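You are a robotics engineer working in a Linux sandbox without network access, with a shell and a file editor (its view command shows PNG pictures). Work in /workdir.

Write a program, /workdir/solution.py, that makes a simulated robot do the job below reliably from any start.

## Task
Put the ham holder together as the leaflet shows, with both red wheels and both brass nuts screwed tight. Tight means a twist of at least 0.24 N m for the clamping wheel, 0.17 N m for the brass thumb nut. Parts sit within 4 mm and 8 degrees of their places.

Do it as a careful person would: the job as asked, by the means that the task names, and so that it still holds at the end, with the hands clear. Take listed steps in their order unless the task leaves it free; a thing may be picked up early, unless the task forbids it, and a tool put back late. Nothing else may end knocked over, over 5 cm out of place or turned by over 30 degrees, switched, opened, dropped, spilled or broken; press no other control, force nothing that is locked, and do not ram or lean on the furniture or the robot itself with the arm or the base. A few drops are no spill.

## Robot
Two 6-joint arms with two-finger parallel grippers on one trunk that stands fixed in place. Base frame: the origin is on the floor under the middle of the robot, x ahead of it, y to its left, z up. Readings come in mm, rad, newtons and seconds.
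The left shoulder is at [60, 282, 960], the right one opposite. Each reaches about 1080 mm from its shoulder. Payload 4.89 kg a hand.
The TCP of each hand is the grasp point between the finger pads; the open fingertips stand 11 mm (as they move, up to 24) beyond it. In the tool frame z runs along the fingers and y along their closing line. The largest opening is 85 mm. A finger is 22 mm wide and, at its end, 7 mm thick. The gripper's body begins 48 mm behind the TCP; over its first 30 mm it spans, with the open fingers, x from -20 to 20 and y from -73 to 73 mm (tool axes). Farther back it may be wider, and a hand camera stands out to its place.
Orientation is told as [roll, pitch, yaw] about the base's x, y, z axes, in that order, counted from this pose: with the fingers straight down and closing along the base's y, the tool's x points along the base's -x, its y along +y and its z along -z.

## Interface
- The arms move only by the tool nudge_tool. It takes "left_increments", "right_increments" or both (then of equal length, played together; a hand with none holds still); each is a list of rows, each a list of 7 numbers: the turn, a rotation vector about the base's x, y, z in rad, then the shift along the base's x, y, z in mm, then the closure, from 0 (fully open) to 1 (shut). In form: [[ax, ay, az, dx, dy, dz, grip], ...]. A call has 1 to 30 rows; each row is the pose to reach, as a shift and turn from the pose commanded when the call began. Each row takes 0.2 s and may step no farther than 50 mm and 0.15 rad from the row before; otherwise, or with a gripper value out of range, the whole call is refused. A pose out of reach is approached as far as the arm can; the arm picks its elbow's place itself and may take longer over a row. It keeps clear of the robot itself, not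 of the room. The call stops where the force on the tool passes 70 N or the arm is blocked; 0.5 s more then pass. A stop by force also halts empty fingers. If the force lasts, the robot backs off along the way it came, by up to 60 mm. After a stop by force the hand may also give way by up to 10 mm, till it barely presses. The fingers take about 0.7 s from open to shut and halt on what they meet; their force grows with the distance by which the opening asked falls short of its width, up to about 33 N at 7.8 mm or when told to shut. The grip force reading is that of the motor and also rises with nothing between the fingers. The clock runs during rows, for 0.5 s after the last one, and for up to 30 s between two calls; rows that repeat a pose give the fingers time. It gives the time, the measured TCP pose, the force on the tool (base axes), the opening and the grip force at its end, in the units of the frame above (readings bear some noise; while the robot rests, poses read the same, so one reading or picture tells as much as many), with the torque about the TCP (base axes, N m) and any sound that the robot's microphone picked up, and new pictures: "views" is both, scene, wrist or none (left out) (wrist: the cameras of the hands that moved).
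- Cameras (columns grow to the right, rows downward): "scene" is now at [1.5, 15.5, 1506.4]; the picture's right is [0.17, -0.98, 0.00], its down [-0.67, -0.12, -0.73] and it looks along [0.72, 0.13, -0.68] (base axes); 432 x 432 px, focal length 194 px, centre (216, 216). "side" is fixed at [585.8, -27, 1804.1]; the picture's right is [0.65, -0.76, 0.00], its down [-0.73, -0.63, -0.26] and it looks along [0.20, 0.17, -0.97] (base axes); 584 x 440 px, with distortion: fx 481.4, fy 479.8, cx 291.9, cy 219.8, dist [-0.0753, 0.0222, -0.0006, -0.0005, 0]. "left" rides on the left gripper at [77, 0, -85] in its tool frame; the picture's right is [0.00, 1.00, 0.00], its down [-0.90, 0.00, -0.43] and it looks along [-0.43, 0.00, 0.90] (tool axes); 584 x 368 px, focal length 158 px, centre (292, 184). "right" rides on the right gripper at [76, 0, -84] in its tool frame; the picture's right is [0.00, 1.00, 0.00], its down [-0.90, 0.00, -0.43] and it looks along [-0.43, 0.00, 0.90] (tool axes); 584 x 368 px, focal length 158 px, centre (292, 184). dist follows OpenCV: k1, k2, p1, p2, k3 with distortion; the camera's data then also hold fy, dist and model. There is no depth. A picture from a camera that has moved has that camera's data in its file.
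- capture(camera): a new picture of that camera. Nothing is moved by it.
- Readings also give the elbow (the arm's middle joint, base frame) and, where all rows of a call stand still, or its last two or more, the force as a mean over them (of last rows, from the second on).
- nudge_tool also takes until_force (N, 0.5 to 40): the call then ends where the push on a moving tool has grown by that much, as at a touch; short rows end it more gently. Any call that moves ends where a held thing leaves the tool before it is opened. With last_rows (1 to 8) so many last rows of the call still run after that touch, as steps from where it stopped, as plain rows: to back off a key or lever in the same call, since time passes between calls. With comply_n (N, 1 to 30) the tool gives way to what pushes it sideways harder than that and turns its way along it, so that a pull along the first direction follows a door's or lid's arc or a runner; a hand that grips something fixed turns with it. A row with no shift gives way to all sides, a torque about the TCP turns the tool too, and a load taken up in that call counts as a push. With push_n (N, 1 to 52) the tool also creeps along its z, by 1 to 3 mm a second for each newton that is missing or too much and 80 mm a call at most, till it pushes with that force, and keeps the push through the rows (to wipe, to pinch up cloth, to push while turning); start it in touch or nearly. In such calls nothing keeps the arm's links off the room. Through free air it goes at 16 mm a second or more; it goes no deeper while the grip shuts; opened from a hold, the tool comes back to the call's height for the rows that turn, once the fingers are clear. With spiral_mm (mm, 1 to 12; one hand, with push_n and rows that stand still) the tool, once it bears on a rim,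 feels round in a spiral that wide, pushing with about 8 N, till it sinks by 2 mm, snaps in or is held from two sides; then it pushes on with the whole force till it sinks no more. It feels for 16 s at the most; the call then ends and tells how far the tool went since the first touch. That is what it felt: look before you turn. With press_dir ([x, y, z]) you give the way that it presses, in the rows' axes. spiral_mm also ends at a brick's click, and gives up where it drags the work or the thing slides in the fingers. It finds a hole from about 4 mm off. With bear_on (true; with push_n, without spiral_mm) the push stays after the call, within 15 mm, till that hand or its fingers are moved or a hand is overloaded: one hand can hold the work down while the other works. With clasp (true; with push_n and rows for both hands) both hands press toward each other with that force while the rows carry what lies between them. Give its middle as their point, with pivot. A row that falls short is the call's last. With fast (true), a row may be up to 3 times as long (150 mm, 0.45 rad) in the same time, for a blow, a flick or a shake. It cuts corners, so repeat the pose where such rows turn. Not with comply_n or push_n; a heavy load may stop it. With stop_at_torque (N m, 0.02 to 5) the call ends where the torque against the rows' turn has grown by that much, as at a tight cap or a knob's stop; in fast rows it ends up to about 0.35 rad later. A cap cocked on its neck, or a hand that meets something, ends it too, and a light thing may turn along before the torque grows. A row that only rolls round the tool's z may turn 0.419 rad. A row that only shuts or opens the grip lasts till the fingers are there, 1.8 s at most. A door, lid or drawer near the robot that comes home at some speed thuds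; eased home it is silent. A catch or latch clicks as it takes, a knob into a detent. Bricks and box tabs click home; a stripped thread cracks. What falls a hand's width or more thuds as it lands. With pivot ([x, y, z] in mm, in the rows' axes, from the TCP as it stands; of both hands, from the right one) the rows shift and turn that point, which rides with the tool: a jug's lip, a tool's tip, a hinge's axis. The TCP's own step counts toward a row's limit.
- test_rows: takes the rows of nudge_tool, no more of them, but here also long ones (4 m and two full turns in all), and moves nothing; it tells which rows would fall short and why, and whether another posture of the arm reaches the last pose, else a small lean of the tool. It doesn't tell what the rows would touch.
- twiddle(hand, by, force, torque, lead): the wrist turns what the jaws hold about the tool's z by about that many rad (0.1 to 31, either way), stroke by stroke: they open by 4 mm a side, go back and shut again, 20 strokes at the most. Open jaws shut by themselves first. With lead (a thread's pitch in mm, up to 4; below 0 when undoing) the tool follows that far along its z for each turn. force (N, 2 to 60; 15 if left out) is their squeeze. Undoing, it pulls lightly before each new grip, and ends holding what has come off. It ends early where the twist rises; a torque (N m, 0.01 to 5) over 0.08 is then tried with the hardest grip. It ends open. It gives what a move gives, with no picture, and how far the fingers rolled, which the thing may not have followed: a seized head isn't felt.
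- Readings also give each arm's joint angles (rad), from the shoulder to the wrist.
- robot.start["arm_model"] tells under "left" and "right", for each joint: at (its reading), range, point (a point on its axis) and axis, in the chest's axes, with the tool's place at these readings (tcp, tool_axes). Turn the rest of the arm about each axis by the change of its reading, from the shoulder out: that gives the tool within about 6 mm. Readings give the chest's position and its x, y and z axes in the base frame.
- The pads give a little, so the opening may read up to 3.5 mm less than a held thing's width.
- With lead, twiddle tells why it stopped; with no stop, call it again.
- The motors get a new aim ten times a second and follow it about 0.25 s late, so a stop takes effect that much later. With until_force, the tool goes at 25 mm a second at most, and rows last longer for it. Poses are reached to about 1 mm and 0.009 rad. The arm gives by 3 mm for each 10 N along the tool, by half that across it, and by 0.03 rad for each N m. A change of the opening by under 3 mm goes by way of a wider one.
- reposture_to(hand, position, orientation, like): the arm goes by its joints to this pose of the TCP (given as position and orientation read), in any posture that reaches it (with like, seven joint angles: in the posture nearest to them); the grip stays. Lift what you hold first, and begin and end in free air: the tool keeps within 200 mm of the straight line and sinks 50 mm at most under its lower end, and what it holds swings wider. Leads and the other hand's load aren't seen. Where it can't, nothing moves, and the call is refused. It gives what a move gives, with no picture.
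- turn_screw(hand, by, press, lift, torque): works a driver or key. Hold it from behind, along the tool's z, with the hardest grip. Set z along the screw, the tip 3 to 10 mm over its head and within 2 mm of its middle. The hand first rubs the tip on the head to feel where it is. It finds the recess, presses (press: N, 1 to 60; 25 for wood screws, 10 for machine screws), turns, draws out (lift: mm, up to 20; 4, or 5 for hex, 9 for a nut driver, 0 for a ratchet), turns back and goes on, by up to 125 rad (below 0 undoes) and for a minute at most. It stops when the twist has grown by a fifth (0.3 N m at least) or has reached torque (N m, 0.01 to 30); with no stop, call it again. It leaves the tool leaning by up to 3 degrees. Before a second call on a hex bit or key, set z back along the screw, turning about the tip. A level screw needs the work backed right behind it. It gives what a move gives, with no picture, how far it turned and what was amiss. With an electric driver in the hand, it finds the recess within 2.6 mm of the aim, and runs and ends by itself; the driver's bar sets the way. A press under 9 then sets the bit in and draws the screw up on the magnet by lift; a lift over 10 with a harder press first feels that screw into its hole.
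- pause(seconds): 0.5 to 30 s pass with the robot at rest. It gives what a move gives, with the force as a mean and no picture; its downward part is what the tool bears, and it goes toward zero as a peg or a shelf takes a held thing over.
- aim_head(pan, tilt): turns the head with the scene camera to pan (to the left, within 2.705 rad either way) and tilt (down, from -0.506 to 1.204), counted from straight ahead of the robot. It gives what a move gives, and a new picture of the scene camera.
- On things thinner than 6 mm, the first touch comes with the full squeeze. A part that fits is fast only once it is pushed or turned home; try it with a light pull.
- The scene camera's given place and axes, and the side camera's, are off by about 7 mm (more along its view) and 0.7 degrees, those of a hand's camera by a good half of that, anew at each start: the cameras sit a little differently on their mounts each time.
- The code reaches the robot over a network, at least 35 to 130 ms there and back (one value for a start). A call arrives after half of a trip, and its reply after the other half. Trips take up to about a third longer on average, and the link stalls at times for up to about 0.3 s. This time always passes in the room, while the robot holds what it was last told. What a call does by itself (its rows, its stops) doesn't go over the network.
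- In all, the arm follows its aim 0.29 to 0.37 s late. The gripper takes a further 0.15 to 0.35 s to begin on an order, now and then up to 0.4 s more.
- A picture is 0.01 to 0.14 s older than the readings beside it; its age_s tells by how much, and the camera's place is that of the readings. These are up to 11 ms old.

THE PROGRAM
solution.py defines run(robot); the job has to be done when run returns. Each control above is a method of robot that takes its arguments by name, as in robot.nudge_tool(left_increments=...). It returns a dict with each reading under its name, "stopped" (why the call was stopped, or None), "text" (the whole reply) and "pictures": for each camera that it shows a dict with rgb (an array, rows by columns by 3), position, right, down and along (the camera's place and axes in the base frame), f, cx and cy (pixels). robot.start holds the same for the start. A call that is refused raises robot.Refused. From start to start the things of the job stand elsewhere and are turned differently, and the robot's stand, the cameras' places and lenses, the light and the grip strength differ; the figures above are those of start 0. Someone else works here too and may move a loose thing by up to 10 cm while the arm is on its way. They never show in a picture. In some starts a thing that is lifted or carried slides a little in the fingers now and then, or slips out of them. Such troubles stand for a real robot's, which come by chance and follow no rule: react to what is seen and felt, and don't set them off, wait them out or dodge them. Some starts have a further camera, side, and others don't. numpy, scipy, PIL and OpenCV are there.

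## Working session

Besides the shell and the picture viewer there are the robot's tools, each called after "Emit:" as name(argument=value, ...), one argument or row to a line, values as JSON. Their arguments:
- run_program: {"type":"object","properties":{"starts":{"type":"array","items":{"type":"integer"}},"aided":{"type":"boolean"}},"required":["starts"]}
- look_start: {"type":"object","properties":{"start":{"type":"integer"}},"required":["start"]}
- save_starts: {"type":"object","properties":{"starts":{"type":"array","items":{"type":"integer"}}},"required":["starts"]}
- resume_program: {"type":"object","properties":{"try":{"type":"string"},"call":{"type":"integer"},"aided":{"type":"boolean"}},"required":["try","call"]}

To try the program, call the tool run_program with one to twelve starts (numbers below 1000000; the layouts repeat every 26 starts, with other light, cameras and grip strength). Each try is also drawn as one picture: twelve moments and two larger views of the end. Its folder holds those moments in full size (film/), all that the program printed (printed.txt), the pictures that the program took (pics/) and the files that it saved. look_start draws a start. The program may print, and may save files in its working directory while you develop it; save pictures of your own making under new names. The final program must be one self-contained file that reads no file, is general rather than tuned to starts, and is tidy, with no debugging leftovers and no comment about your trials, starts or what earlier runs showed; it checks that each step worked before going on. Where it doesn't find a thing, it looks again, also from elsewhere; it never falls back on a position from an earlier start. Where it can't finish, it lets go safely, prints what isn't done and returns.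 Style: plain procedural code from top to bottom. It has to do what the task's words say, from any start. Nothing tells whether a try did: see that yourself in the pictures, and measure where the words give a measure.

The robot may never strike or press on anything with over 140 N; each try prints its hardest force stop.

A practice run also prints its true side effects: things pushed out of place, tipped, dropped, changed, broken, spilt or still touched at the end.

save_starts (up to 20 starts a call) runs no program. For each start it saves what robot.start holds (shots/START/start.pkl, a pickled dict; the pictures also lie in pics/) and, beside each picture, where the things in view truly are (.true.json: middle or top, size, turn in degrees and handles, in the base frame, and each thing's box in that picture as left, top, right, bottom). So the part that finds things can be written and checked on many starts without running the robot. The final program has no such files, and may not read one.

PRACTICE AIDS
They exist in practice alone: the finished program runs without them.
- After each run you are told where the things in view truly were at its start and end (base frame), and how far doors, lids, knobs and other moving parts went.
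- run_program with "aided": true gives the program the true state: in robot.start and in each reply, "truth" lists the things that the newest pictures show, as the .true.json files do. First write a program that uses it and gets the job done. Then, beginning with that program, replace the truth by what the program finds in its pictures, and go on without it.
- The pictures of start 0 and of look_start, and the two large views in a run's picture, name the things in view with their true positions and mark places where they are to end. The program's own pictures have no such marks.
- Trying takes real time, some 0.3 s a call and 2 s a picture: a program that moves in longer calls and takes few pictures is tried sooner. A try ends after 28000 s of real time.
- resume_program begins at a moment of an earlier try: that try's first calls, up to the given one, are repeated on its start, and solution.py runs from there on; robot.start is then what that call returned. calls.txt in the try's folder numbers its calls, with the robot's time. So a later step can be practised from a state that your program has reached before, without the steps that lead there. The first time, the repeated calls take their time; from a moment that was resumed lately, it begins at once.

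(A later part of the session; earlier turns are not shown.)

```bash
cd /workdir; cat src/e_grasps.py
```

```text
# ---------------------------------------------------------------- ways to hold the parts

def grasp(x, y, z, yaw, width, tilt=0.0, twist=0.0, lean=0.0, slack=9.0, back=45.0, cost=0.0):
    """A grasp with the fingertips at (x, y, z) of a part, closing across yaw.

    tilt turns the hand about its closing line and lean about the line across that. With twist the
    hand comes in askew and the part swings round as the fingers shut. slack is the room left on
    either side of the part and back the distance from which the hand goes in.
    """
    hold = flat(x, y, z + 11 * np.sin(abs(tilt)), yaw) @ pose(turn=(lean, tilt, 0)) \
        @ flat(0, 0, tip_reach(width))
    take = flat(x, y, 0, twist) @ flat(-x, -y, 0) @ hold
    opening = FULL_GAP if twist else width + 2 * slack
    return dict(hold=hold, take=take, width=width, opening=opening, twist=twist, back=flat(0, 0, back),
                cost=cost + 12 * abs(tilt) + 60 * abs(twist))


def in_frame(frame, chosen):
    return dict(chosen, hold=frame @ chosen["hold"], take=frame @ chosen["take"])


def both_ways(x, y, z, yaw, width, tilts=(0,), **more):
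    return [grasp(x, y, z, yaw + turn, width, np.radians(tilt), **more) for turn in (0, np.pi) for tilt in tilts]


def all_round(z, width, tilts=(0,), **more):
    return [g for yaw in np.arange(12) * np.pi / 12 for g in both_ways(0, 0, z, yaw, width, tilts, **more)]


TILTS = (0, -15, 15, -30, 30, 45)
DISH_GRASPS = [grasp(59.8 * np.cos(a), 59.8 * np.sin(a), 8, a + side * ACROSS, 4, lean=side * 0.49, slack=4.5, back=35)
               for a in np.arange(18) * np.pi / 9 for side in (1, -1)]

# For putting a part in its place:
FITTING_GRASPS = {
    "dish": DISH_GRASPS,
    "cradle": both_ways(0, 0, -0.3, ACROSS, 40, slack=7, back=35),
    "wheel": all_round(5, 34, slack=7, back=35),
    "nut": all_round(5, 24.2, slack=7, back=32),
    "dowel": all_round(19, 12, back=32),
    "post": [grasp(-5, 0, 80, np.pi, 40, back=50), grasp(-5, 0, 80, 0, 40, back=50, cost=2)],
    "arm": [grasp(8, 0, 3, np.pi, 40), grasp(8, 0, 3, 0, 40, cost=2)],
    "saddle": both_ways(0, 0, 2.5, ACROSS, 28),
    "bar": both_ways(0, 0, 7, ACROSS, 28, back=35),
}

# For moving it to another spot on the table:
SHIFTING_GRASPS = {
    "dish": DISH_GRASPS,
    "cradle": both_ways(0, 0, -0.3, ACROSS, 40, slack=7, back=35)
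    + [g for y in (-38, 38) for g in both_ways(0, y, 0.5, ACROSS, 40, TILTS, back=55, cost=15)],
    "wheel": all_round(4, 34, (0, 20, 40), slack=6),
    "nut": all_round(3, 24.2, (0, 20, 40), slack=6),
    "dowel": all_round(19, 12, (0, 20, 40)),
    "post": both_ways(0, 0, 86, 0, 40, TILTS, back=55)
    + [grasp(end * 22, 0, 50, (1 - end) * ACROSS, 40, tilt, twist, back=60, cost=10)
       for end in (1, -1) for tilt in (0.8, 1.0) for twist in np.arange(-9, 10) * 0.11],
    "arm": both_ways(-17, 0, 3, 0, 40, TILTS) + both_ways(15, 0, 3, 0, 40, TILTS, cost=8)
    + [g for y in (-36, 36) for g in both_ways(-50, y, 3, ACROSS, 32, TILTS, back=70, cost=8)],
    "saddle": [g for y in (-45, 0, 45) for g in both_ways(0, y, 2.5, ACROSS, 28, TILTS, cost=abs(y) / 5)],
    "bar": both_ways(0, 0, 5, ACROSS, 28, TILTS)
    + [g for y in (-30, 30) for g in both_ways(0, y, 2, ACROSS, 28, TILTS, cost=8)],
}

# For pinching it however it lies: a point between two faces, the way across them and the width there.
X, Y, Z = np.eye(3)
RADII = ring(1, 0)[:12]
PINCHES = {
    "dish": [],
    "cradle": [((0, y, z), X, 40) for y, z in ((0, 2), (-30, 2), (30, 2), (-55, 18), (55, 18))]
    + [((0, y, 2), Z, 4) for y in (-26, 0, 26)],
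    "wheel": [((0, 0, 13), across, 34) for across in RADII] + [((0, 0, 10), Z, 20)],
    "nut": [((0, 0, 10), across, 24.2) for across in RADII] + [((0, 0, 8), Z, 16)],
    "dowel": [((0, 0, z), across, 12) for across in RADII for z in (10, 22)] + [((0, 0, 16), Z, 32)],
    "post": [((x, 0, z), Y, 40) for x, z in ((0, 95), (0, 15), (-30, 55), (30, 55))],
    "arm": [((x, 0, 10), Y, 40) for x in (-17, 5, 25)] + [((-50, y, 10), X, 32) for y in (-36, 36)],
    "saddle": [((0, y, 10), X, 28) for y in (-55, -28, 0, 28, 55)]
    + [((0, 0, 7.4), Z, 14.8), ((0, -50, 13), Z, 26), ((0, 50, 13), Z, 26)],
    "bar": [((0, y, z), across, width) for y, z in ((0, 18.5), (-50, 2.5), (50, 2.5))
            for across, width in ((X, 28), (Z, 5))] + [((0, y, 10), X, 28) for y in (-26, 26)],
}


# ---------------------------------------------------------------- the leaflet's steps

def leaflet_step(name, on, place, entry, rests=0.0, pitch=None, torque=None):
    """The part name goes to a place on the part on.

    entry is the height over that place at which it meets its first pin. A threaded part rests
    on its thread at about the height rests, and is then screwed down to torque.
    """
    return dict(name=name, on=on, place=flat(*place), entry=entry, rests=rests, pitch=pitch, torque=torque)


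WHEEL, NUT = dict(rests=7.5, pitch=1.25, torque=0.24), dict(rests=6.0, pitch=1.0, torque=0.17)
STEPS = [
    leaflet_step("dish", "board", (BOSS_X, 0, 24), 21),
    leaflet_step("cradle", "board", (BOSS_X, 0, 27), 18),
    leaflet_step("wheel 1", "board", (BOSS_X, 0, 31), 14, **WHEEL),
    leaflet_step("post", "board", (POST_X, 0, 24), 145),
    leaflet_step("dowel", "post", (-HOLE_X, 0, 94), 16),
    leaflet_step("arm", "board", (POST_X, 0, 134), 35),
    leaflet_step("wheel 2", "board", (POST_X + HOLE_X, 0, 154), 15, **WHEEL),
    leaflet_step("saddle", "arm", (ARM_STUD_X, 0, 20), 44),
    leaflet_step("bar", "arm", (ARM_STUD_X, 0, 46), 18),
    leaflet_step("nut 1", "arm", (ARM_STUD_X, -ARM_STUD_Y, 51), 13, **NUT),
    leaflet_step("nut 2", "arm", (ARM_STUD_X, ARM_STUD_Y, 51), 13, **NUT),
]


def place_of(job):
    return things[job["on"]]["T"] @ job["place"]


def goal_of(own):
    """The place of a part that is being fitted, with the turn chosen for it."""
    return place_of(own["job"]) @ flat(0, 0, 0, own["turn"])


# ---------------------------------------------------------------- choosing grasps and places

def grasp_room(hand, H, chosen, cloud):
    """The room for the hand at a grasp and on its way in; below 0 if it is out of reach."""
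    back = H @ chosen["back"]
    if spare_reach(hand, H) < 0 or spare_reach(hand, back) < 0:
        return -1.0
    least = 30.0
    for T, gap in ((H, chosen["opening"]), (H, chosen["width"]), (back, chosen["opening"])):
        least = min(least, room(hand, T, gap, cloud)) if least > 0 else least
    return least


def usable_grasps(hand, own, T, grasps, cloud):
    """The grasps that a hand can take of a part at T, with their costs, the best first."""
    model = SHAPES[own["kind"]]
    itself, found = moved(T, model["cloud"]), []
    for chosen in grasps:
        H = T @ chosen["take"]
        tries = sum(abs(take - chosen["take"]).max() < 0.1 and abs(then - T).max() < 6 for take, then in own["tried"])
        around = grasp_room(hand, H, chosen, cloud) if tries < 2 else -1
        if around > 2.5 and (model["hollow"] or distance_to(H, hand_model(round(chosen["opening"])), itself) > 2):
            ease = min(around, 12) + min(spare_reach(hand, H), 20) / 4
            found.append((chosen["cost"] + 15 * tries + abs(yaw_of(H)) - ease, chosen))
    return sorted(found, key=lambda f: f[0])


def plan_fitting(own, T, job):
    """The best grasp of a part at T for putting it in its place and its turn there, or None."""
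    if pitch_of(own["kind"], T):
        return None
    cloud, goal = obstacles(own), place_of(job)
    turns = np.arange(0, 2 * np.pi - 0.1, max(SHAPES[own["kind"]]["period"], np.pi / 6))
    plans = []
    for cost, chosen in usable_grasps("left", own, T, FITTING_GRASPS[own["kind"]], cloud)[:6]:
        for turn in turns:
            H = goal @ flat(0, 0, 0, turn) @ chosen["hold"]
            spare = spare_reach("left", raised(H, job["entry"] + 8))
            around = grasp_room("left", H, chosen, cloud) if spare > 0 else -1
            if around > 1:
                plans.append((cost + abs(yaw_of(H)) - min(around, 6) - min(spare, 20) / 4, chosen, turn))
    return min(plans, key=lambda p: p[0])[1:] if plans else None


def lack_of_reach(own, spots):
    """How far the left hand falls short of taking a part with ease at these spots."""
    z = state["table"] + SHAPES[own["kind"]]["height"] + 70
    return np.maximum(0, 15 - spare_upright(spots[..., 0], spots[..., 1], z))


def free_places(own, rest):
    """Poses on the table with room for a part that lies as rest does, the best first.

    With each come its cost and the left hand's lack of reach there.
    """
    space, model = free_space(own), SHAPES[own["kind"]]
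    spots = MAP[::6, ::6][space[::6, ::6] > 25]
    lack, places = lack_of_reach(own, spots), []
    for turn in np.arange(-6, 6) * np.pi / 6:
        T = flat(0, 0, 0, heading_of(own["T"]) + turn) @ rest
        outline = moved(T, model["cloud"][::len(model["cloud"]) // 150 + 1])
        around = at_map(space, spots[:, None] + outline).min(1)
        cost = 0.5 * lack + 0.03 * length((spots - own["T"][:3, 3])[:, :2]) + 2 * abs(turn) \
            - 0.5 * np.minimum(around, 45)
        places += [(cost[k], lack[k], pose(spots[k]) @ T) for k in np.flatnonzero((around > 14) & (lack < 150))]
    return sorted(places, key=lambda p: p[0])


MIDRIBS = {"saddle": (7.4, 14.8), "bar": (18.5, 5.0), "cradle": (2.0, 4.0)}      # height and thickness at mid-length
TIPPING = 0.9      # a long part that is leaned by this much falls on its next face


@lru_cache(maxsize=None)
def righting_grasps(kind, pitch):
    """Grasps of a toppled part from which the hand can turn it back by a quarter.

    A long part is taken from above and leaned over. Any other is taken aslant and swung about the closing line.
    """
    rest, height = raised(toppled(kind, pitch), -state["table"]), SHAPES[kind]["height"]
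    top, width = moved(rest, SHAPES[kind]["corners"])[:, 2].max(), FITTING_GRASPS[kind][0]["width"]
    if kind not in MIDRIBS:
        grasps = [g for share, depth in product((0.1, 0.25), (9, 6)) for g in both_ways(
            rest[0, 2] * height * share, 0, max(0.3, top / 2 - depth), 0, width, (-35, -30, -15, 0, 30, 55, 60),
            slack=7, back=40, cost=-depth)]
    elif pitch == np.pi:
        grasps = both_ways(0, 50 * (kind == "bar"), top - 8, ACROSS, width, slack=4.5, back=35)
    else:
        z, thickness = MIDRIBS[kind]
        grasps = both_ways(moved(rest, [0, 0, z])[0], 0, top - 9.5, ACROSS, thickness, slack=5, back=35)
    return [in_frame(inv(rest), g) for g in grasps]


def righted(kind, pitch):
    """The pose in which a toppled part is set down as it is turned back."""
    return toppled(kind, pitch - np.sign(pitch) * (TIPPING if kind in MIDRIBS else min(ACROSS, abs(pitch))))


def pinches(own):
    """Tight grasps from above of a part that lies askew or close to something else."""
    up, grasps = own["T"][2, :3], []
    for point, across, width in PINCHES[own["kind"]]:
        if abs(up @ across) < 0.58:
            along = unit(np.cross(across, up))
            frame = pose(point)
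            frame[:3, :3] = np.c_[along, across, np.cross(along, across)]
            grasps += [in_frame(frame, g) for x, depth in product((0, -6, 6), (2, 5, 8)) for g in both_ways(
                x, 0, -depth, 0, width, (0, -25, 25), slack=3.5, back=35,
                cost=abs(x) - depth + 30 * abs(up @ across) + abs(point[1]) / 8)]
    return grasps


def settable(grasps, T):
    """The grasps with which a part can be set down as it is at T."""
    return [g for g in grasps if tilt_of(T @ g["hold"]) < STEEPEST
            and lowest_of(T @ g["hold"], hand_model(round(g["opening"]))) > state["table"] - 1]


def leads_on(own, T, job):
    """Whether a part set down at T can then be taken for fitting or, if it is toppled, for righting."""
    kind, pitch = own["kind"], pitch_of(own["kind"], T)
    if abs(tilt_of(T) - abs(pitch)) > 0.1:
        return True
    if not pitch:
        return plan_fitting(own, T, job) is not None
    grasps = settable(righting_grasps(kind, pitch), righted(kind, pitch))
    return any(usable_grasps(hand, own, T, grasps, obstacles(own)) for hand in HANDS)


def best_shift(own, job, grasps, rest):
    """The hand, grasp and place that best lead on to fitting a part once it lies as rest does, or None.

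    A place out of the left hand's reach will do if the part gets nearer by it, or lies better there.
    """
    cloud, best, suits, places = obstacles(own), (np.inf, None), {}, free_places(own, rest)
    lies_alike = abs(tilt_of(own["T"]) - tilt_of(rest)) < 0.05
    nearer = lack_of_reach(own, middle_of(own)) - 20 if lies_alike else np.inf
    for hand in HANDS:
        for cost, chosen in usable_grasps(hand, own, own["T"], settable(grasps, rest), cloud)[:8]:
            for k, (place_cost, lack, T) in enumerate(places):
                if cost + place_cost >= best[0] or len(suits) > 40:
                    break
                if grasp_room(hand, T @ chosen["hold"], chosen, cloud) > 6:
                    if k not in suits:
                        suits[k] = 0 < lack < nearer or leads_on(own, T, job)
                    if suits[k]:
                        best = (cost + place_cost, (hand, chosen, T))
    return best[1]


def plan_shift(own, job):
    """The hand, grasp and place that bring a part nearer to standing where it can be taken for fitting.

    A part that can't be got at in the usual ways is first moved into the open as it lies.
    """
    kind, pitch = own["kind"], pitch_of(own["kind"], own["T"])
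    grasps, plan = righting_grasps(kind, pitch) if pitch else SHIFTING_GRASPS[kind], None
    alike = [np.eye(4)]
    if pitch and kind == "post":
        alike.append(pose((0, 0, SHAPES[kind]["height"]), np.pi * X))
    if pitch == np.pi and SHAPES[kind]["period"] == ROUND:
        alike += 5 * [flat(0, 0, 0, np.pi / 3)]
    while alike and not plan:
        own["T"] = own["T"] @ alike.pop(0)
        plan = best_shift(own, job, grasps, righted(kind, pitch))
    plan = plan or best_shift(own, job, pinches(own), toppled(kind, pitch))
    if not plan:
        raise Trouble("neither hand can get at it")
    return plan


# The way asked of the fingertips' near corner: inward of the post's lower edge, over it, and the hand's lean.
# They press on its face and draw it over that edge; the give of the arm carries it past its balance.
ROLLING_OVER = ((6, 70, 0), (6, 20, 0), (-35, 20, 0.25), (-55, 45, 0.25), (-65, 80, 0.25))


def plan_tip_up(own):
    """The hand and its poses to stand up a post that lies on its broad face, best of all on an end."""
    cloud, space, plans = obstacles(own), free_space(own), []
    T, up = own["T"], np.sign(own["T"][2, 1]) * own["T"][:3, 1]
    for hand, (axis, half, cost), side in product(HANDS, ((2, 55, 0), (0, 45, 20)), (1, -1)):
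        outward = side * T[:3, axis]
        edge = flat(*(middle_of(own) + half * outward + 20 * (up - 2 * Z)), np.arctan2(-outward[1], -outward[0]))
        poses = [edge @ pose((x, 0, z), (0, -lean, 0)) @ flat(-11, 0, tip_reach(0)) for x, z, lean in ROLLING_OVER]
        around = min(room(hand, H, 0, cloud) if spare_reach(hand, H) > 0 else -1 for H in poses)
        ground = at_map(space, moved(edge, box(-30, 0, -50, 50, 0, 0))).min()
        if around > 2 and ground > 0:
            plans.append((cost + 300 * outward[2] - min(around, 10) - min(ground, 10), hand, poses))
    if not plans:
        raise Trouble("there is no room to stand it up")
    return min(plans, key=lambda p: p[0])[1:]


def plan_put_down(own):
    """The best place on the table for a part that a hand holds."""
    cloud = obstacles()
    for _, _, T in free_places(own, toppled(own["kind"], pitch_of(own["kind"], own["taken_at"]))):
        if grasp_room(own["hand"], T @ own["grasp"]["hold"], own["grasp"], cloud) > 6 \
                and spare_reach(own["hand"], T @ inv(own["in_hand"])) > 0:
            return T
    raise Trouble("there is no room to set it down")


# ---------------------------------------------------------------- choosing where the board goes

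STUD_TO_MIDDLE, FOOT_SPREAD = 125.0, 170.0      # from the boss to the centre of friction, and the spread of that
HIGH_POINTS = np.array([(135, 0, 290), (165, 0, 215), (90, -60, 250), (90, 60, 250)])      # of the TCP, on the board


def trailed(slide, shift):
    """Where the board (x and y of its boss, yaw) comes as its boss is drawn by shift: it swings in behind."""
    yaw = slide[..., 2]
    swing = (np.sin(yaw) * shift[..., 0] - np.cos(yaw) * shift[..., 1]) * STUD_TO_MIDDLE
    return slide + np.concatenate([shift, swing[..., None] / (FOOT_SPREAD ** 2 + STUD_TO_MIDDLE ** 2)], -1)


def on_slid_board(slide, points):
    x, y, yaw = np.moveaxis(slide, -1, 0)[..., None]
    u, v = points[:, 0] - BOSS_X, points[:, 1]
    return np.stack([x + u * np.cos(yaw) - v * np.sin(yaw), y + u * np.sin(yaw) + v * np.cos(yaw)], -1)


def slide_of(board):
    return np.array([*moved(board["T"], [BOSS_X, 0, 0])[:2], yaw_of(board["T"])])


def spare_over_board(slide):
    """The least reach that the left arm has to spare for the work on the board's far end."""
    x, y = np.moveaxis(on_slid_board(slide, HIGH_POINTS), -1, 0)
    return spare_upright(x, y, state["table"] + HIGH_POINTS[:, 2]).min(-1)


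def plan_slide():
    """The first leg of the best way of two legs to draw the board into reach; None if it may as well stay."""
    start, space = slide_of(things["board"]), free_space(*assembly())
    sides = np.linspace(-1, 1, 25)
    outline = np.array([(200 * a, 75 * b) for s in sides for a, b in ((s, 1), (s, -1), (1, s), (-1, s))])
    legs = np.array(list(product(np.arange(-120, 31, 15.0), np.arange(-50, 226, 25.0))))
    ways = np.array([(a, b) for a in legs for b in legs if a.any() or not b.any()])
    slide, tightest = np.tile(start, (len(ways), 1)), np.full(len(ways), 99.0)
    at_start = at_map(space, on_slid_board(start, outline))
    for leg in np.repeat([0, 1], 8):
        slide = trailed(slide, ways[:, leg] / 8)
        around = at_map(space, on_slid_board(slide, outline))
        tightest = np.minimum(tightest, (around - np.minimum(at_start - 3, 14)).min(1))
    cost = 0.04 * length(ways).sum(1) - np.minimum(spare_over_board(slide), 12) - 0.25 * np.minimum(around.min(1), 45) \
        - 4 * np.minimum(tightest, 0) + 100 * np.maximum(0, abs(slide[:, 2] - start[2]) - 0.3)
    stay = cost[~ways.any((1, 2))][0]
    return ways[cost.argmin(), 0] if cost.min() < stay - 4 else None
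```

```bash
cd /workdir; cat src/f_steps.py
```

```text
# ---------------------------------------------------------------- taking and putting down

IN_FINGERS = (3, 0.3, 3, 0.003, 0.1, 0.005)      # freedom of a held part, in the hand's frame
SINKING = (0.1, 0.3, 4, 1e-5, 1e-5, 0.001)       # the same, if it is too small to swing
STEADY = (1, 0.3, 1e-3, 1e-5, 1e-5, 0.002)       # the same, if it has neither sunk nor swung


def confirm(own, view):
    """Fit a loose part to a close view, and make sure that it is about where it was."""
    before = own["T"]
    quality = fit([own], [view], freedom_of(own))
    trace("  seen", quality, (own["T"] - before)[:3, 3], colour_share(own, [view]))
    if quality < 0.5 or length((own["T"] - before)[:3, 3]) > 8:
        own["T"] = before
        raise Trouble("it is not where it was")
    if own["kind"] == "post" and tilt_of(before) < 0.5:
        seen = own["T"]
        own["T"] = seen @ flat(0, 0, 0, np.pi)
        other = fit([own], [view], spans=(1.5,))
        trace("  flipped", other)
        if other > quality + 0.03:
            raise Trouble("its holes lie the other way round")
        own["T"] = seen
    review([view])


def reach_round(hand, own, chosen):
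    """Bring the open fingers round a part, where a last look shows it to be; returns the hand's goal."""
    own["tried"].append((chosen["take"], own["T"]))
    travel(hand, own["T"] @ chosen["take"] @ chosen["back"], chosen["opening"])
    confirm(own, look(hand))
    goal = own["T"] @ chosen["take"]
    if room(hand, goal, chosen["opening"], obstacles(own)) < 0:
        raise Trouble("something is in the way of the fingers")
    home_in(hand, goal @ chosen["back"], 1.2)
    if move(hand, goal, step=8, until_force=5):
        raise Trouble("the fingers met something")
    home_in(hand, goal, 0.7)
    return goal


def draw_nearer(hand, own, chosen):
    """Hook a finger behind a part that lies too far off and askew to be gripped, and draw it round."""
    goal, cloud = reach_round(hand, own, chosen), obstacles(own)
    pull = unit(goal[:3, 1] * (1, 1, 0)) * np.sign(goal[:3, 1] @ (SHOULDER[hand] - goal[:3, 3]))
    far = next((d for d in (70, 50) if room(hand, pose(d * pull) @ goal, FULL_GAP, cloud) > 5), 30)
    move(hand, pose(far * pull) @ goal, step=4, until_force=8)
    eased = pose(-6 * pull) @ hand_pose(hand)
    move(hand, eased, eased @ chosen["back"], step=8, until_force=8)
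    own["astray"] = True


def tip_up(own):
    """Try to stand up a post that lies on its broad face, and so is too wide for the fingers."""
    hand, poses = plan_tip_up(own)
    park("right" if hand == "left" else "left")
    travel(hand, poses[0], 0)
    confirm(own, look(hand))
    move(hand, *poses[1:3], step=4)
    move(hand, *poses[3:], step=8, until_force=10)


def pick_up(hand, own, chosen):
    """Grasp a part, and find how it sits in the fingers."""
    goal = reach_round(hand, own, chosen)
    gap = set_opening(hand, 0)
    here = hand_pose(hand)
    trace("  gap", gap, reading(hand, "grip_force"), reading(hand, "ft_force"))
    if not -3.5 < gap - chosen["width"] < 3:
        raise Trouble("the fingers did not get it")
    slide = (inv(here) @ goal)[0, 3] * (not chosen["twist"])
    before, view = slid(own["T"], here @ flat(slide, 0, 0) @ inv(chosen["hold"])), look(hand)
    quality, own["T"] = best_of(fit_from(before @ flat(x, 0, 0), own, [view], freedom_of(own), spans=(3, 2, 1.5))
                                for x in (range(-12, 13, 3) if chosen["twist"] else (0,)))
    trace("  in fingers", quality, (own["T"] - before)[:3, 3], np.degrees(yaw_of(own["T"] @ inv(before))))
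    if quality < 0.45:
        raise Trouble("it does not sit in the fingers as it should")
    own.update(hand=hand, in_hand=inv(here) @ own["T"], gap=gap, grasp=chosen, quality=quality, taken_at=own["T"])


def slip_of(own, T):
    """How a held part at T has shifted and turned from where its grasp would have it, in the hand's frame."""
    return inv(hand_pose(own["hand"])) @ T @ own["grasp"]["hold"]


def check_hold(own, view):
    """Find how a part sits in the fingers now; returns whether it could be made out."""
    before, here, model = own["T"], hand_pose(own["hand"]), SHAPES[own["kind"]]
    small = is_small(own)
    freedom = SINKING if small else IN_FINGERS
    steady_quality, steady = fit_from(before, own, [view], STEADY, flat(*here[:3, 3], yaw_of(here)), spans=(2.5, 1.5))
    quality, T = fit_from(before, own, [view], freedom, here, spans=(4, 2.5, 1.5, 1.5))
    if max(quality, steady_quality) < 0.8 * own["quality"]:
        slips = product((0,), range(0, -16, -3), (0,)) if small else product((-5, 0, 5), (0, -7, -14), (-0.2, 0, 0.2))
        quality, T = best_of([(quality + 0.05, T)] + [
            fit_from(here @ pose((x, 0, z), (0, swing, 0)) @ own["in_hand"], own, [view], freedom, here,
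                     spans=(6, 4, 2.5, 1.5)) for x, z, swing in slips])
    apart = length(moved(T, model["corners"]) - moved(steady, model["corners"])).max()
    trace("  hold", steady_quality, (inv(here) @ steady @ inv(before) @ here)[:2, 3], "free", quality, apart, (inv(here) @ T @ inv(before) @ here)[:3, 3], np.degrees(turn_of(inv(here) @ T @ inv(before) @ here))[1], reading(own["hand"], "finger_gap"), slip_of(own, T)[2, 3])
    clearly_better = quality > max(steady_quality + 0.1, min(0.85 * own["quality"], steady_quality + 0.22))
    own["T"] = T if clearly_better and apart > 2.2 and slip_of(own, T)[2, 3] < 2.5 else steady
    own["in_hand"] = inv(here) @ own["T"]
    return max(quality, steady_quality) > 0.35


def holding_at(own, T):
    """The pose of the hand that has the part it holds at T."""
    return T @ inv(own["in_hand"])


def let_go(own):
    """Open the fingers and draw them back; returns a view from there."""
    hand, own["hand"] = own["hand"], None
    set_opening(hand, own["grasp"]["opening"])
    move(hand, drawn_in(hand, hand_pose(hand) @ own["grasp"]["back"]), step=15)
    return look(hand)


def put_down(own, T):
    """Set a held part on the table; returns a view of it."""
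    hand = own["hand"]
    travel(hand, holding_at(own, raised(T, 20)))
    view = look(hand)
    check_hold(own, view)
    review([view])
    if distance_to(T, SHAPES[own["kind"]], obstacles()) < 3:
        raise Trouble("its spot on the table is taken")
    if not move(hand, holding_at(own, raised(T, 12)), holding_at(own, raised(T, 5)), step=4, until_force=4):
        move(hand, holding_at(own, raised(T, -4)), step=1.5, until_force=3)
    trace("  down", (own["T"] - T)[:3, 3])
    own["T"] = slid(T, own["T"])
    return let_go(own)


# ---------------------------------------------------------------- seating a part on its pins

def refit_assembly(view, about):
    """Bring the assembly into line with a view, above all near the pose about."""
    T0 = things["board"]["T"]  # dev
    for play, spans in ((0.5, (3, 2, 1.5)), (5, (9, 6, 4, 2.5, 1.5))):
        quality = fit(assembly(), [view], (play, play, 1e-3, 1e-5, 1e-5, 0.006 * play), pose(about[:3, 3]), spans, 60)
        trace("  assembly", quality, (things["board"]["T"] @ inv(T0) @ about - about)[:3, 3], np.degrees(yaw_of(things["board"]["T"] @ inv(T0))))
        if quality > 0.52:
            return
    if quality < 0.42:
        things["board"]["astray"] = True
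        raise Trouble("the board is not where it was")


def height_of(own, job):
    """How high the higher of a part's holes stands over its place."""
    return moved(own["T"], HOLES.get(own["kind"], [(0, 0, 0)]))[:, 2].max() - place_of(job)[2, 3]


def on_pins(own, job):
    return length((own["T"] - place_of(job))[:2, 3]) < 12 and -4 < height_of(own, job) < job["entry"] + 1


def whole_periods(own):
    """The turn that leaves a part's looks as they are and brings it nearest to the turn chosen for its place."""
    off = yaw_of(inv(goal_of(own)) @ own["T"])
    return wrap(off, SHAPES[own["kind"]]["period"]) - off


def in_line(own, job):
    """Whether a part rests on its pins so that it need only go straight down."""
    off = inv(goal_of(own)) @ own["T"] @ flat(0, 0, 0, whole_periods(own))
    return on_pins(own, job) and length(off[:2, 3]) < 3.5 and abs(yaw_of(off)) < 0.12 and tilt_of(off) < 0.3


def aside(line, k, radius):
    """The k-th in a row of poses that are strewn evenly round the pose line."""
    return line @ flat(radius * np.cos(2.4 * k), radius * np.sin(2.4 * k), 0, (0.005 + 0.001 * k) * np.sin(1.5 * k))


def ease_down(own, job, height, force, give=(0, 0, 0)):
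    """Lower a part gently to a height over its place, or till it meets something; returns whether it did.

    give is a shift and a turn on the level to be made on the way.
    """
    here = hand_pose("left")
    start = flat(*(here[:3, 3] + (give[0], give[1], 0)), give[2]) @ pose(-here[:3, 3]) @ here
    stopped = move("left", start, raised(start, height - height_of(own, job)), step=1.2, until_force=force)
    trace("  lower", bool(stopped), height_of(own, job), (inv(goal_of(own)) @ own["T"])[:2, 3], np.degrees(turn_of(inv(goal_of(own)) @ own["T"])), reading("left", "ft_force"))
    return bool(stopped)


def sight_pins(own, job):
    """From above its pins, find how a part sits in the fingers and where the pins are."""
    travel("left", holding_at(own, raised(goal_of(own), job["entry"] + 18)))
    own["weighs"], view = felt("left"), look("left")
    if not check_hold(own, view):
        raise Trouble("it cannot be made out in the fingers")
    refit_assembly(view, raised(place_of(job), job["entry"]))
    H, slip = holding_at(own, goal_of(own)), slip_of(own, own["T"])
    if tilt_of(slip) > 0.2 or slip[2, 3] < -8 or room("left", H, own["gap"], obstacles()) < -1.5 \
            or min(spare_reach("left", raised(H, h)) for h in (0, job["entry"] + 3)) < -3:
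        raise Trouble("it has shifted too far in the fingers")


def enter(own, job):
    """Bring a held part over its pins and set it down here and there till they go into its holes."""
    for k in range(18):
        if k % 6 == 0:
            sight_pins(own, job)
            if move("left", holding_at(own, raised(goal_of(own), job["entry"] + 2.5)), step=2, until_force=3):
                trace("  early", height_of(own, job))
                own["in_hand"] = raised(own["in_hand"], min(0, job["entry"] - height_of(own, job)))
                move("left", raised(hand_pose("left"), 4), step=3)
        line = aside(goal_of(own), k, 0.6 * np.sqrt(k % 6) + 0.03 * k)
        home_in("left", holding_at(own, raised(line, job["entry"] + 2.5)))
        met = ease_down(own, job, job["entry"] - 4.5, 3)
        if own["kind"] in HOLES:
            check_hold(own, look("left"))
        if height_of(own, job) < job["entry"] - (3.2 if met else 2):
            return
        move("left", raised(hand_pose("left"), job["entry"] + 4 - own["T"][2, 3] + place_of(job)[2, 3]), step=3)
    raise Trouble("it does not go over its pin")


def work_loose(own, job, line, stalls):
    """Free a caught edge: by turns, circle the part under a light press, or ease it up and level it a little aside."""
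    line = raised(line, height_of(own, job))
    if stalls % 2 and tilt_of(own["T"]) < 0.025:
        circle = [pose(step) @ line for step in ring(0.9, -1.2, n=10)]
        move("left", *(holding_at(own, T) for T in (*circle, line)), step=3)
    else:
        move("left", raised(hand_pose("left"), 2.5), holding_at(own, raised(aside(line, stalls, 0.7), 3)), step=2)


def slide_down(own, job):
    """Lower a part along its pins till it bears, giving way to their push."""
    line, stalls, deepest = slid(goal_of(own), own["T"]), 0, height_of(own, job)
    while stalls < 16:
        height, push = height_of(own, job), felt("left") - own["weighs"]
        give = np.clip(push[[0, 1, 5]] * (0.12, 0.12, 0.02), (-1, -1, -0.01), (1, 1, 0.01))
        force = 3.5 + 0.03 * (job["entry"] - height) + 0.15 * stalls
        met = ease_down(own, job, max(height - 30, job["rests"] - 4), force, give)
        if (met or height < 34) if own["kind"] in HOLES else stalls % 3 == 2:
            check_hold(own, look("left"))
        height = height_of(own, job)
        if height - job["rests"] < min(1.2 + 0.5 * stalls, 3.5):
            return
        if height < deepest - 3:
            stalls, deepest = 0, height
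        line = flat(*(line + own["T"])[:2, 3] / 2, line[2, 3], yaw_of(goal_of(own)))
        if met or tilt_of(own["T"]) > 0.025:
            stalls += 1
            work_loose(own, job, line, stalls)
    raise Trouble("it sticks on its pin")


# ---------------------------------------------------------------- screwing

ROLL_LIMIT, ROLL_STEP = 2.85, 0.41


def wrist_roll():
    return reading("left", "joint angles")[-1]


def roll_hand(by, sink=0.0, rate=ROLL_STEP, **options):
    """Set the fingers, then turn the left hand about its axis; by is counted anticlockwise from above."""
    n, axis, grip = int(abs(by) / rate) + 1, hand_pose("left")[:3, 2], state["grip"]["left"]
    rows = [[*(axis * by * k / n).tolist(), 0.0, 0.0, float(-sink * k / n), grip] for k in range(n + 1)]
    return command("nudge_tool", left_increments=rows, **options)["stopped"]


def twist_home(job):
    """Turn on in small steps from where a stroke met resistance; returns the twist once it is ample, else None.

    The pads slip over the knurl's ridges and pass on their full torque only as they meet a flat, so a
    weak grip is asked for less with each ridge. The thread is so stiff that the least turn back undoes it.
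    """
    slipped = 0
    while wrist_roll() > -ROLL_LIMIT - 0.15:
        roll_hand(-0.03)
        wanted = job["torque"] * (1.1 + 0.6 * 0.965 ** slipped)
        twists = [reading("left", "torque")[2]]
        while len(twists) < 3 and np.mean(twists) > 0.9 * wanted:
            twists.append(felt("left")[5])
        trace("  twist", np.array(twists), wanted, wrist_roll(), reading("left", "finger_gap"))
        if np.mean(twists) > wanted:
            return np.mean(twists)
        slipped += twists[0] > 0.5 * job["torque"]
    return None


def screw_down(own, job):
    """Turn a wheel or nut down its thread, stroke by stroke, till it is tight; returns a view from above it."""
    chosen, lead = own["grasp"], job["pitch"] / (2 * np.pi)
    own.update(hand=None, to_turn=own["to_turn"] or job["rests"] / lead)
    for _ in range(14):
        state["grip"]["left"] = 1 - chosen["opening"] / FULL_GAP
        roll_hand(ROLL_LIMIT - wrist_roll())
        here = hand_pose("left")
        error = moved(place_of(job), [0, 0, max(0, own["to_turn"] * lead) + chosen["hold"][2, 3]]) - here[:3, 3]
        lean = turn_of(flat(0, 0, 0, yaw_of(here)) @ inv(here))
        command("nudge_tool", left_increments=[[*lean.tolist(), *error.tolist(), state["grip"]["left"]]])
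        state["grip"]["left"], before = 1.0, wrist_roll()
        last = own["to_turn"] < 2.5
        by = 2.8 if last else min(ROLL_LIMIT + before, own["to_turn"] - 1)
        sink = min(by, max(0, own["to_turn"])) * lead
        stopped = roll_hand(-by, sink, 0.1 if last else ROLL_STEP, stop_at_torque=0.14)
        trace("  stroke", own["to_turn"] - before + wrist_roll(), bool(stopped), error, reading("left", "ft_force"), reading("left", "torque"), reading("left", "finger_gap"))
        if abs(reading("left", "finger_gap") - chosen["width"]) > 3.5:
            raise Trouble("it has gone from its thread")
        own["to_turn"] -= before - wrist_roll()
        own["twist"] = twist_home(job) if stopped else None
        if own["twist"]:
            break
    else:
        raise Trouble("it does not come tight")
    set_opening("left", chosen["opening"])
    move("left", drawn_in("left", hand_pose("left") @ chosen["back"]), step=15)
    roll_hand(-wrist_roll())
    return look("left")


# ---------------------------------------------------------------- sliding the board

DRAWN = (2, 2, 1e-3, 1e-5, 1e-5, 0.1)      # freedom of the board while the fingers hold its stud


def carry_along(before):
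    """Move what is fitted to the board as the board has moved from the pose before."""
    board = things["board"]
    for own in assembly():
        if own is not board:
            own["T"] = board["T"] @ inv(before) @ own["T"]


def slide_board():
    """Draw the board by the stud on its boss to where the left hand reaches all of it."""
    board, hold = things["board"], grasp(BOSS_X, 0, 33.5, ACROSS, 8, slack=8, back=35)
    holding = False
    for _ in range(10):
        leg = plan_slide()
        if leg is None:
            break
        if not holding:
            travel("left", board["T"] @ hold["hold"] @ hold["back"], hold["opening"])
            refit_assembly(look("left"), board["T"] @ flat(BOSS_X, 0, STUD_TOP))
            if move("left", board["T"] @ hold["hold"], step=8, until_force=5):
                raise Trouble("the fingers met something")
            home_in("left", board["T"] @ hold["hold"], 1.2)
            holding = 4 < set_opening("left", 0) < 11
            if not holding:
                raise Trouble("the fingers did not get the board's stud")
        leg = leg * min(1, 90 / length(leg))
        before, slide = board["T"], slide_of(board)
        for _ in range(8):
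            slide = trailed(slide, leg / 8)
        T = flat(*slide[:2], before[2, 3], slide[2]) @ flat(-BOSS_X, 0, 0)
        stopped = move("left", T @ hold["hold"], step=12)
        board["T"] = pose((hand_pose("left") - T @ hold["hold"])[:3, 3] * (1, 1, 0)) @ T
        carry_along(before)
        before, view = board["T"], look("left")
        quality = fit([board], [view], DRAWN, before @ flat(BOSS_X, 0, 0), (10, 8, 6, 4, 2.5, 1.5))
        carry_along(before)
        trace("  slid", leg, stopped, quality, slide_of(board)[:2] - slide[:2], np.degrees(slide_of(board)[2] - slide[2]), reading("left", "ft_force"), reading("left", "finger_gap"), spare_over_board(slide_of(board)))
        if stopped or quality < 0.5:
            board["astray"] = True
            raise Trouble("the board did not follow")
        review([view])
    if holding:
        set_opening("left", hold["opening"])
        move("left", hand_pose("left") @ hold["back"], step=15)
        refit_assembly(look("left"), board["T"] @ flat(BOSS_X, 0, STUD_TOP))
```

```bash
cd /workdir; cat src/g_run.py; cat build.py x11.py sm.py hook.py
```

```text
# ---------------------------------------------------------------- looking round

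SEARCH_ORDER = ("board", "dish", "holder", "arm", "post", "saddle", "cradle", "bar", "wheel 1", "wheel 2",
                "nut 1", "nut 2")
# Hand, x, y, yaw, roll and pitch. The slanted views tell the table's height from the cameras'.
LOOKOUTS = (("right", 760, -260, -0.8, -0.3, 0), ("right", 940, -130, 0, 0, -0.4), ("right", 780, -20, 0.9, 0.3, 0),
            ("left", 780, 120, -0.9, -0.3, 0), ("left", 930, 220, 0, 0, -0.4), ("left", 700, 300, 0.3, 0, 0.2),
            ("left", 930, 500, 0, 0, -0.4), ("left", 780, 620, 0.9, 0.3, 0))


def view_from(hand, H):
    """A view from the pose H, or from above it if there is no room."""
    park("right" if hand == "left" else "left")
    H = drawn_in(hand, H)
    while room(hand, H, FULL_GAP, obstacles()) < 25 and H[2, 3] < state["table"] + 330:
        H = drawn_in(hand, raised(H, 15) @ flat(-6, 0, 0))
    travel(hand, H, FULL_GAP)
    felt(hand)
    return look(hand)


def views_all_over():
    return [view_from(hand, pose((x, y, NOMINAL_TABLE + 220), (roll, pitch, 0)) @ flat(0, 0, 0, yaw))
            for hand, x, y, yaw, roll, pitch in LOOKOUTS]


def views_over(point, height):
    """Two views from a height over a point of the table, by the nearer hand."""
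    return [view_from("left" if point[1] > 0 else "right",
                      pose((point[0], point[1] + side * height / 4, state["table"] + height), (0, -0.2, 0))
                      @ flat(0, 0, 0, 1.0 * side)) for side in (1, -1)]


def survey():
    """Look over the whole table, find all parts and calibrate the hand cameras on them."""
    views = views_all_over()
    map_the_table(views)
    for name in SEARCH_ORDER:
        own = thing(name.split()[0], np.eye(4))
        own["T"] = candidates(own, views, flat(0, 0, state["table"]), 1)[0][1]
        things[name] = own
    calibrate(views, (8, 6, 4, 2.5, 1.5))
    for name in SEARCH_ORDER:
        quality, things[name]["T"] = locate(things[name], views, [flat(0, 0, state["table"])])
        things[name]["astray"] = quality < FOUND
        trace(name, quality, things[name]["T"][:2, 3])
    map_the_table(views)
    map_the_leaflet(views)
    things["dowel"] = thing("dowel", raised(things["holder"]["T"], DOWEL_IN_HOLDER))
    for yaw in (2.2, 0, -2.2):
        H = flat(*things["holder"]["T"][:2, 3], state["table"] + 105, yaw) @ pose((40, 0, 0), (0, -0.2, 0))
        if room("left", H, FULL_GAP, obstacles()) > 25:
            views.append(view_from("left", H))
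    calibrate(views, (4, 2.5, 1.5, 1.5))
    things["dowel"]["T"] = raised(things["holder"]["T"], DOWEL_IN_HOLDER)
    things["board"]["fitted"] = True
    trace("calibrated", state["table"], state["correction"]["left"][:3, 3], np.degrees(turn_of(state["correction"]["left"])))


def find_again(own, needed=True):
    """Look for a thing round where it was, then all over the table. One that may have toppled gets a close look.

    One that isn't needed yet and can't be found is left till its turn comes.
    """
    for views in (lambda: views_over(own["T"][:3, 3], 190), views_all_over):
        own["astray"] = True
        review(views())
        if own["tried"] and own["glimpse"] is not None:
            own["astray"] = True
            review(views_over(middle_of(dict(own, T=own["glimpse"])), 60 + 0.6 * SHAPES[own["kind"]]["radius"]))
        if not own["astray"]:
            return
    own["astray"] = needed
    if needed:
        raise Trouble(f"the {own['kind']} is nowhere to be seen")


# ---------------------------------------------------------------- the job

def bring_within_reach(own, job):
    """Move a part on the table till the left hand can take it for fitting; returns that grasp and its turn."""
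    for _ in range(6):
        if on_broad_face(own):
            tip_up(own)
            find_again(own)
            continue
        plan = plan_fitting(own, own["T"], job)
        if plan:
            park("right")
            return plan
        hand, chosen, T = plan_shift(own, job)
        trace(" shift", hand, own["T"][:2, 3], T[:2, 3], np.degrees([tilt_of(chosen["take"]), chosen["twist"]]))
        park("right" if hand == "left" else "left")
        if abs(chosen["twist"]) > 0.35:
            draw_nearer(hand, own, chosen)
            find_again(own)
        else:
            pick_up(hand, own, chosen)
            view = put_down(own, T)
            if pitch_of(own["kind"], own["taken_at"]):
                find_again(own)
            else:
                confirm(own, view)
    raise Trouble("it cannot be brought within reach")


def inspect_pins(job, yaw):
    """With the hand still empty, find from close by where the pins for a part stand."""
    tops = raised(place_of(job), job["entry"])
    view = view_from("left", flat(*moved(tops, [0, 0, 45]), yaw))
    refit_assembly(view, tops)
    if job["on"] != "board":
        T0 = things[job["on"]]["T"]  # dev
        fit([things[job["on"]]], [view], PLAY, spans=(3, 2.5, 1.5, 1.5))
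        trace("  play", (things[job["on"]]["T"] - T0)[:2, 3], np.degrees(yaw_of(things[job["on"]]["T"] @ inv(T0))), np.degrees(yaw_of(things[job["on"]]["T"] @ inv(things["board"]["T"]))))


def fit_part(job):
    """Fetch a part, or take it again if it is on its pins, put it in its place and see that it is there."""
    own = things[job["name"]]
    if "job" in own and in_line(own, job):
        park("right")
        own["T"] = own["T"] @ flat(0, 0, 0, whole_periods(own))
        pick_up("left", own, own["fitting_grasp"])
    else:
        chosen, turn = bring_within_reach(own, job)
        if job["name"] in ("post", "dowel", "saddle") or "job" in own:
            inspect_pins(job, yaw_of(place_of(job) @ flat(0, 0, 0, turn) @ chosen["hold"]))
        pick_up("left", own, chosen)
        own.update(job=job, turn=turn, fitting_grasp=chosen, to_turn=None)
        enter(own, job)
    slide_down(own, job)
    view = screw_down(own, job) if job["pitch"] else let_go(own)
    own["T"] = goal_of(own)
    refit_assembly(view, own["T"])
    goal = goal_of(own)
    quality, T = locate_near(own, [view], goal, PLAY)
    trace("  placed", quality, (T - goal)[:3, 3], np.degrees(yaw_of(T @ inv(goal))), colour_share(own, [view]))
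    least = 0.25 if job["name"] == "dowel" else 0.45      # wood on wood shows weak edges
    if quality < least or length((T - goal)[:3, 3]) > 3.5 or abs(yaw_of(T @ inv(goal))) > 0.12:
        raise Trouble("it is not in its place")
    own["fitted"] = True


def free_the_hands(job):
    """Set down what a hand still holds, open the fingers and lift them clear."""
    for hand in HANDS:
        own = load_of(hand)
        if own and on_pins(own, job):
            move(hand, drawn_in(hand, raised(hand_pose(hand), job["entry"] + 8 - height_of(own, job))),
                 step=2, until_force=12)
        if own and (on_pins(own, job) or length((own["T"] - own["taken_at"])[:3, 3]) < 3):
            let_go(own)
        elif own:
            put_down(own, plan_put_down(own))
        elif reading(hand, "position")[2] < state["table"] + 260:
            if state["grip"][hand] == 1:
                set_opening(hand, reading(hand, "finger_gap") + 12)
            move(hand, drawn_in(hand, hand_pose(hand) @ flat(0, 0, 40)), step=8, until_force=10)


def do_step(job):
    """Work at a step of the leaflet till it is done; after a trouble, free the hands and look again."""
    own, troubled = things[job["name"]], False
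    for _ in range(8):
        if state["knocks"] > 2:
            raise Trouble("the arms keep running into something")
        trace(job["name"])
        try:
            if troubled:
                free_the_hands(job)
                own["astray"] = True
            for other in things.values():
                if other["astray"]:
                    find_again(other, needed=other is own or other["fitted"])
            if job["name"] == "wheel 1":
                slide_board()
            return fit_part(job)
        except Trouble as trouble:
            print(f"{job['name']}: {trouble}")
            trace(f"TROUBLE {job['name']}: {trouble}")
            troubled = True
    raise Trouble(f"the {job['name']} could not be fitted")


def begin(robot):
    state.update(robot=robot, readings=dict(robot.start), grip={hand: 0.0 for hand in HANDS}, blue={}, knocks=0,
                 table=NOMINAL_TABLE, correction={hand: np.eye(4) for hand in HANDS}, leaflet=np.zeros((0, 3)))
    state["mount"] = {hand: inv(hand_pose(hand)) @ camera_pose(robot.start["pictures"][hand]) for hand in HANDS}
    things.clear()


def withdraw(job):
    """Let go of whatever is held and take both hands clear of the work."""
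    for _ in range(3):
        try:
            free_the_hands(job)
            for hand in HANDS:
                park(hand)
            return
        except Trouble as trouble:
            print(f"clearing the hands: {trouble}")


def run(robot):
    begin(robot)
    job = STEPS[0]
    try:
        survey()
        checkpoint('0')  # dev
        for job in STEPS:
            do_step(job)
            checkpoint(str(1 + [j["name"] for j in STEPS].index(job["name"])))  # dev
    except Exception as trouble:
        print(f"Giving up: {trouble}.")
        trace(__import__("traceback").format_exc())
    withdraw(job)
    left_over = [job["name"] for job in STEPS if job["name"] not in things or not things[job["name"]]["fitted"]]
    print(f"Not done: {', '.join(left_over)}." if left_over else "The ham holder is put together.")
import sys,glob,base64,zlib
src=''.join(open(f).read() for f in sorted(glob.glob('/workdir/src/[a-y]_*.py')))
if len(sys.argv)>1:
    src+=open('/workdir/hook.py').read()
    src+='BLOB=%r\n'%(base64.b64encode(zlib.compress(open(sys.argv[2],'rb').read())) if len(sys.argv)>2 else None)
    src+=open('/workdir/xc.py').read()+open(sys.argv[1]).read()
open('/workdir/solution.py','w').write(src);compile(src,'s','exec');print(len(src.split('\n')),'lines')
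plain_run=run
def run(robot):
    try:
        plain_run(Spy(robot));print("TWIST",[round(float(t['twist']),2) for t in things.values() if t.get('twist')])
    except Exception as e:
        import traceback;traceback.print_exc(file=TRACE);print('FAILED',repr(e))
    finally: dump();TRACE.flush()
"""summary of a run: sm.py 034 [-v]"""
import sys,glob,re
for f in sorted(glob.glob(f'runs/{sys.argv[1]}_*/trace.txt'),key=lambda f:int(f.split('start')[1].split('/')[0])):
    cur=None;out=[];tr=[];last=''
    for l in open(f):
        m=re.match(r'\[\d+ t=\d+ r=\d+\] (\S+( \d)?)$',l.strip())
        if m: cur=m.group(1);out.append('|'+cur.replace(' ','')[:3]+cur[-1]*cur[-1].isdigit())
        m=re.search(r'  lower (\w+) (\S+)',l)
        if m and m.group(1)=='True': out.append(str(round(float(m.group(2)))))
        if ' shift ' in l: out.append('sh')
        if 'TROUBLE' in l: out.append('TR');tr.append(l.strip()[:110])
        if 'SOUND' in l or '70 N' in l or 'blocked' in l: tr.append(l.strip()[:130])
        if l.startswith('['): last=l.split(']')[0]
    print(f.split('/')[1],last+']',' '.join(out).replace(' |','|'))
    for t in tr[:8]: print('      ',t)
    print('      ',open(f.replace('trace','printed')).read().strip().split('\n')[-1][:150])


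# ================================================================ DEV ONLY
import sys, pickle, base64, zlib, time as _time
np.set_printoptions(suppress=True, precision=2, linewidth=170)
KIND={'ham holder board':'board','fat dish':'dish','ham cradle':'cradle','wooden post':'post','dowel':'dowel','cross arm':'arm','hoof saddle':'saddle','clamp bar':'bar','clamping wheel':'wheel','brass thumb nut':'nut','dowel holder':'holder'}
DEV=dict(n=0,views=[],truth=None,t0=_time.time())
def true_things(tr):
    out={}
    for t in tr:
        if t['name'] not in KIND: continue
        k=KIND[t['name']];n=k
        if k in('wheel','nut'): n=k+('2' if k+'1' in out else '1')
        T=flat(*t['centre'][:2],t['foot_top_z'][0],np.radians(t['yaw']))
        if k=='arm':T=T@flat(10.5,0,0)
        out[n]=thing(k,T)
    return out
def trace(*words):
    print(f"[{DEV['n']} t={state['readings']['time_s']:.0f} r={_time.time()-DEV['t0']:.0f}]",*[round(float(w),2) if isinstance(w,(float,np.floating)) else w for w in words],file=TRACE,flush=True)
report=trace
LOG=open('calls.log','w');TRACE=open('trace.txt','w')
class Spy:
    def __init__(s,r): s.r=r; s.start=r.start; s.Refused=r.Refused
    def __getattr__(s,name):
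        def f(**kw):
            DEV['n']+=1
            rep=getattr(s.r,name)(**kw)
            if rep.get('truth'): DEV['truth']=rep['truth']
            if name!='capture':
                h='right' if 'right_increments' in kw else 'left';rows=kw.get(h+'_increments',[[0]*7])
                LOG.write(f"{DEV['n']} {rep['time_s']:.1f} {name[:5]} {h[0]} n={len(rows)} {np.array(rows[-1])} {({k:v for k,v in kw.items() if 'increments' not in k})} -> {np.array(rep[h+'_position'])} {np.degrees(rep[h+'_orientation'])} F{np.array(rep[h+'_ft_force'])} T{np.array(rep[h+'_torque'])} gap {rep[h+'_finger_gap']} {rep[h+'_grip_force']} {(rep.get('stopped') or '')[:70]}\n");LOG.flush()
            if name=='capture':
                c=kw['camera'];p=dict(rep['pictures'][c]);rgb=p.pop('rgb')
                DEV['views'].append(dict(n=DEV['n'],cam=c,pic=p,png=cv2.imencode('.png',rgb)[1].tobytes(),gap=state['readings'].get(c+'_finger_gap'),things=pickle.dumps(things),cal=pickle.dumps((state.get('correction'),state.get('table'))),truth=rep.get('truth')))
            elif (rep.get("stopped") and "as much as was asked" not in rep["stopped"] and "torque grew" not in rep["stopped"]) or name in('twiddle',) or "push_n" in kw:
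                print('     >>',name,{k:v for k,v in kw.items() if 'increments' not in k},'|',(rep.get('stopped') or '').replace('the commanded pose now lies on the row\'s line, as far along as the tool got','')[:200],file=TRACE)
            if rep.get('sound'): print('     >> SOUND',DEV['n'],rep['sound'],file=TRACE)
            return rep
        return f
def checkpoint(tag):
    sys.stdout.flush()
    st={k:v for k,v in state.items() if k not in('robot','readings','views')}
    pickle.dump((st,things,DEV['n']),open(f'cp_{tag}.pkl','wb'));trace('CHECKPOINT',tag,DEV['n'])
def restore(robot,blob):
    st,th,n=pickle.loads(zlib.decompress(base64.b64decode(blob)));state.update(st);things.update(th);DEV['n']=n
    state['robot']=Spy(robot);state['readings']=dict(robot.start)
    if 'left_position' not in robot.start: state['readings'].update(robot.pause(seconds=0.5));DEV['n']+=1
def dump():
    pickle.dump((DEV['views'],state['mount']),open('views.pkl','wb'))
```

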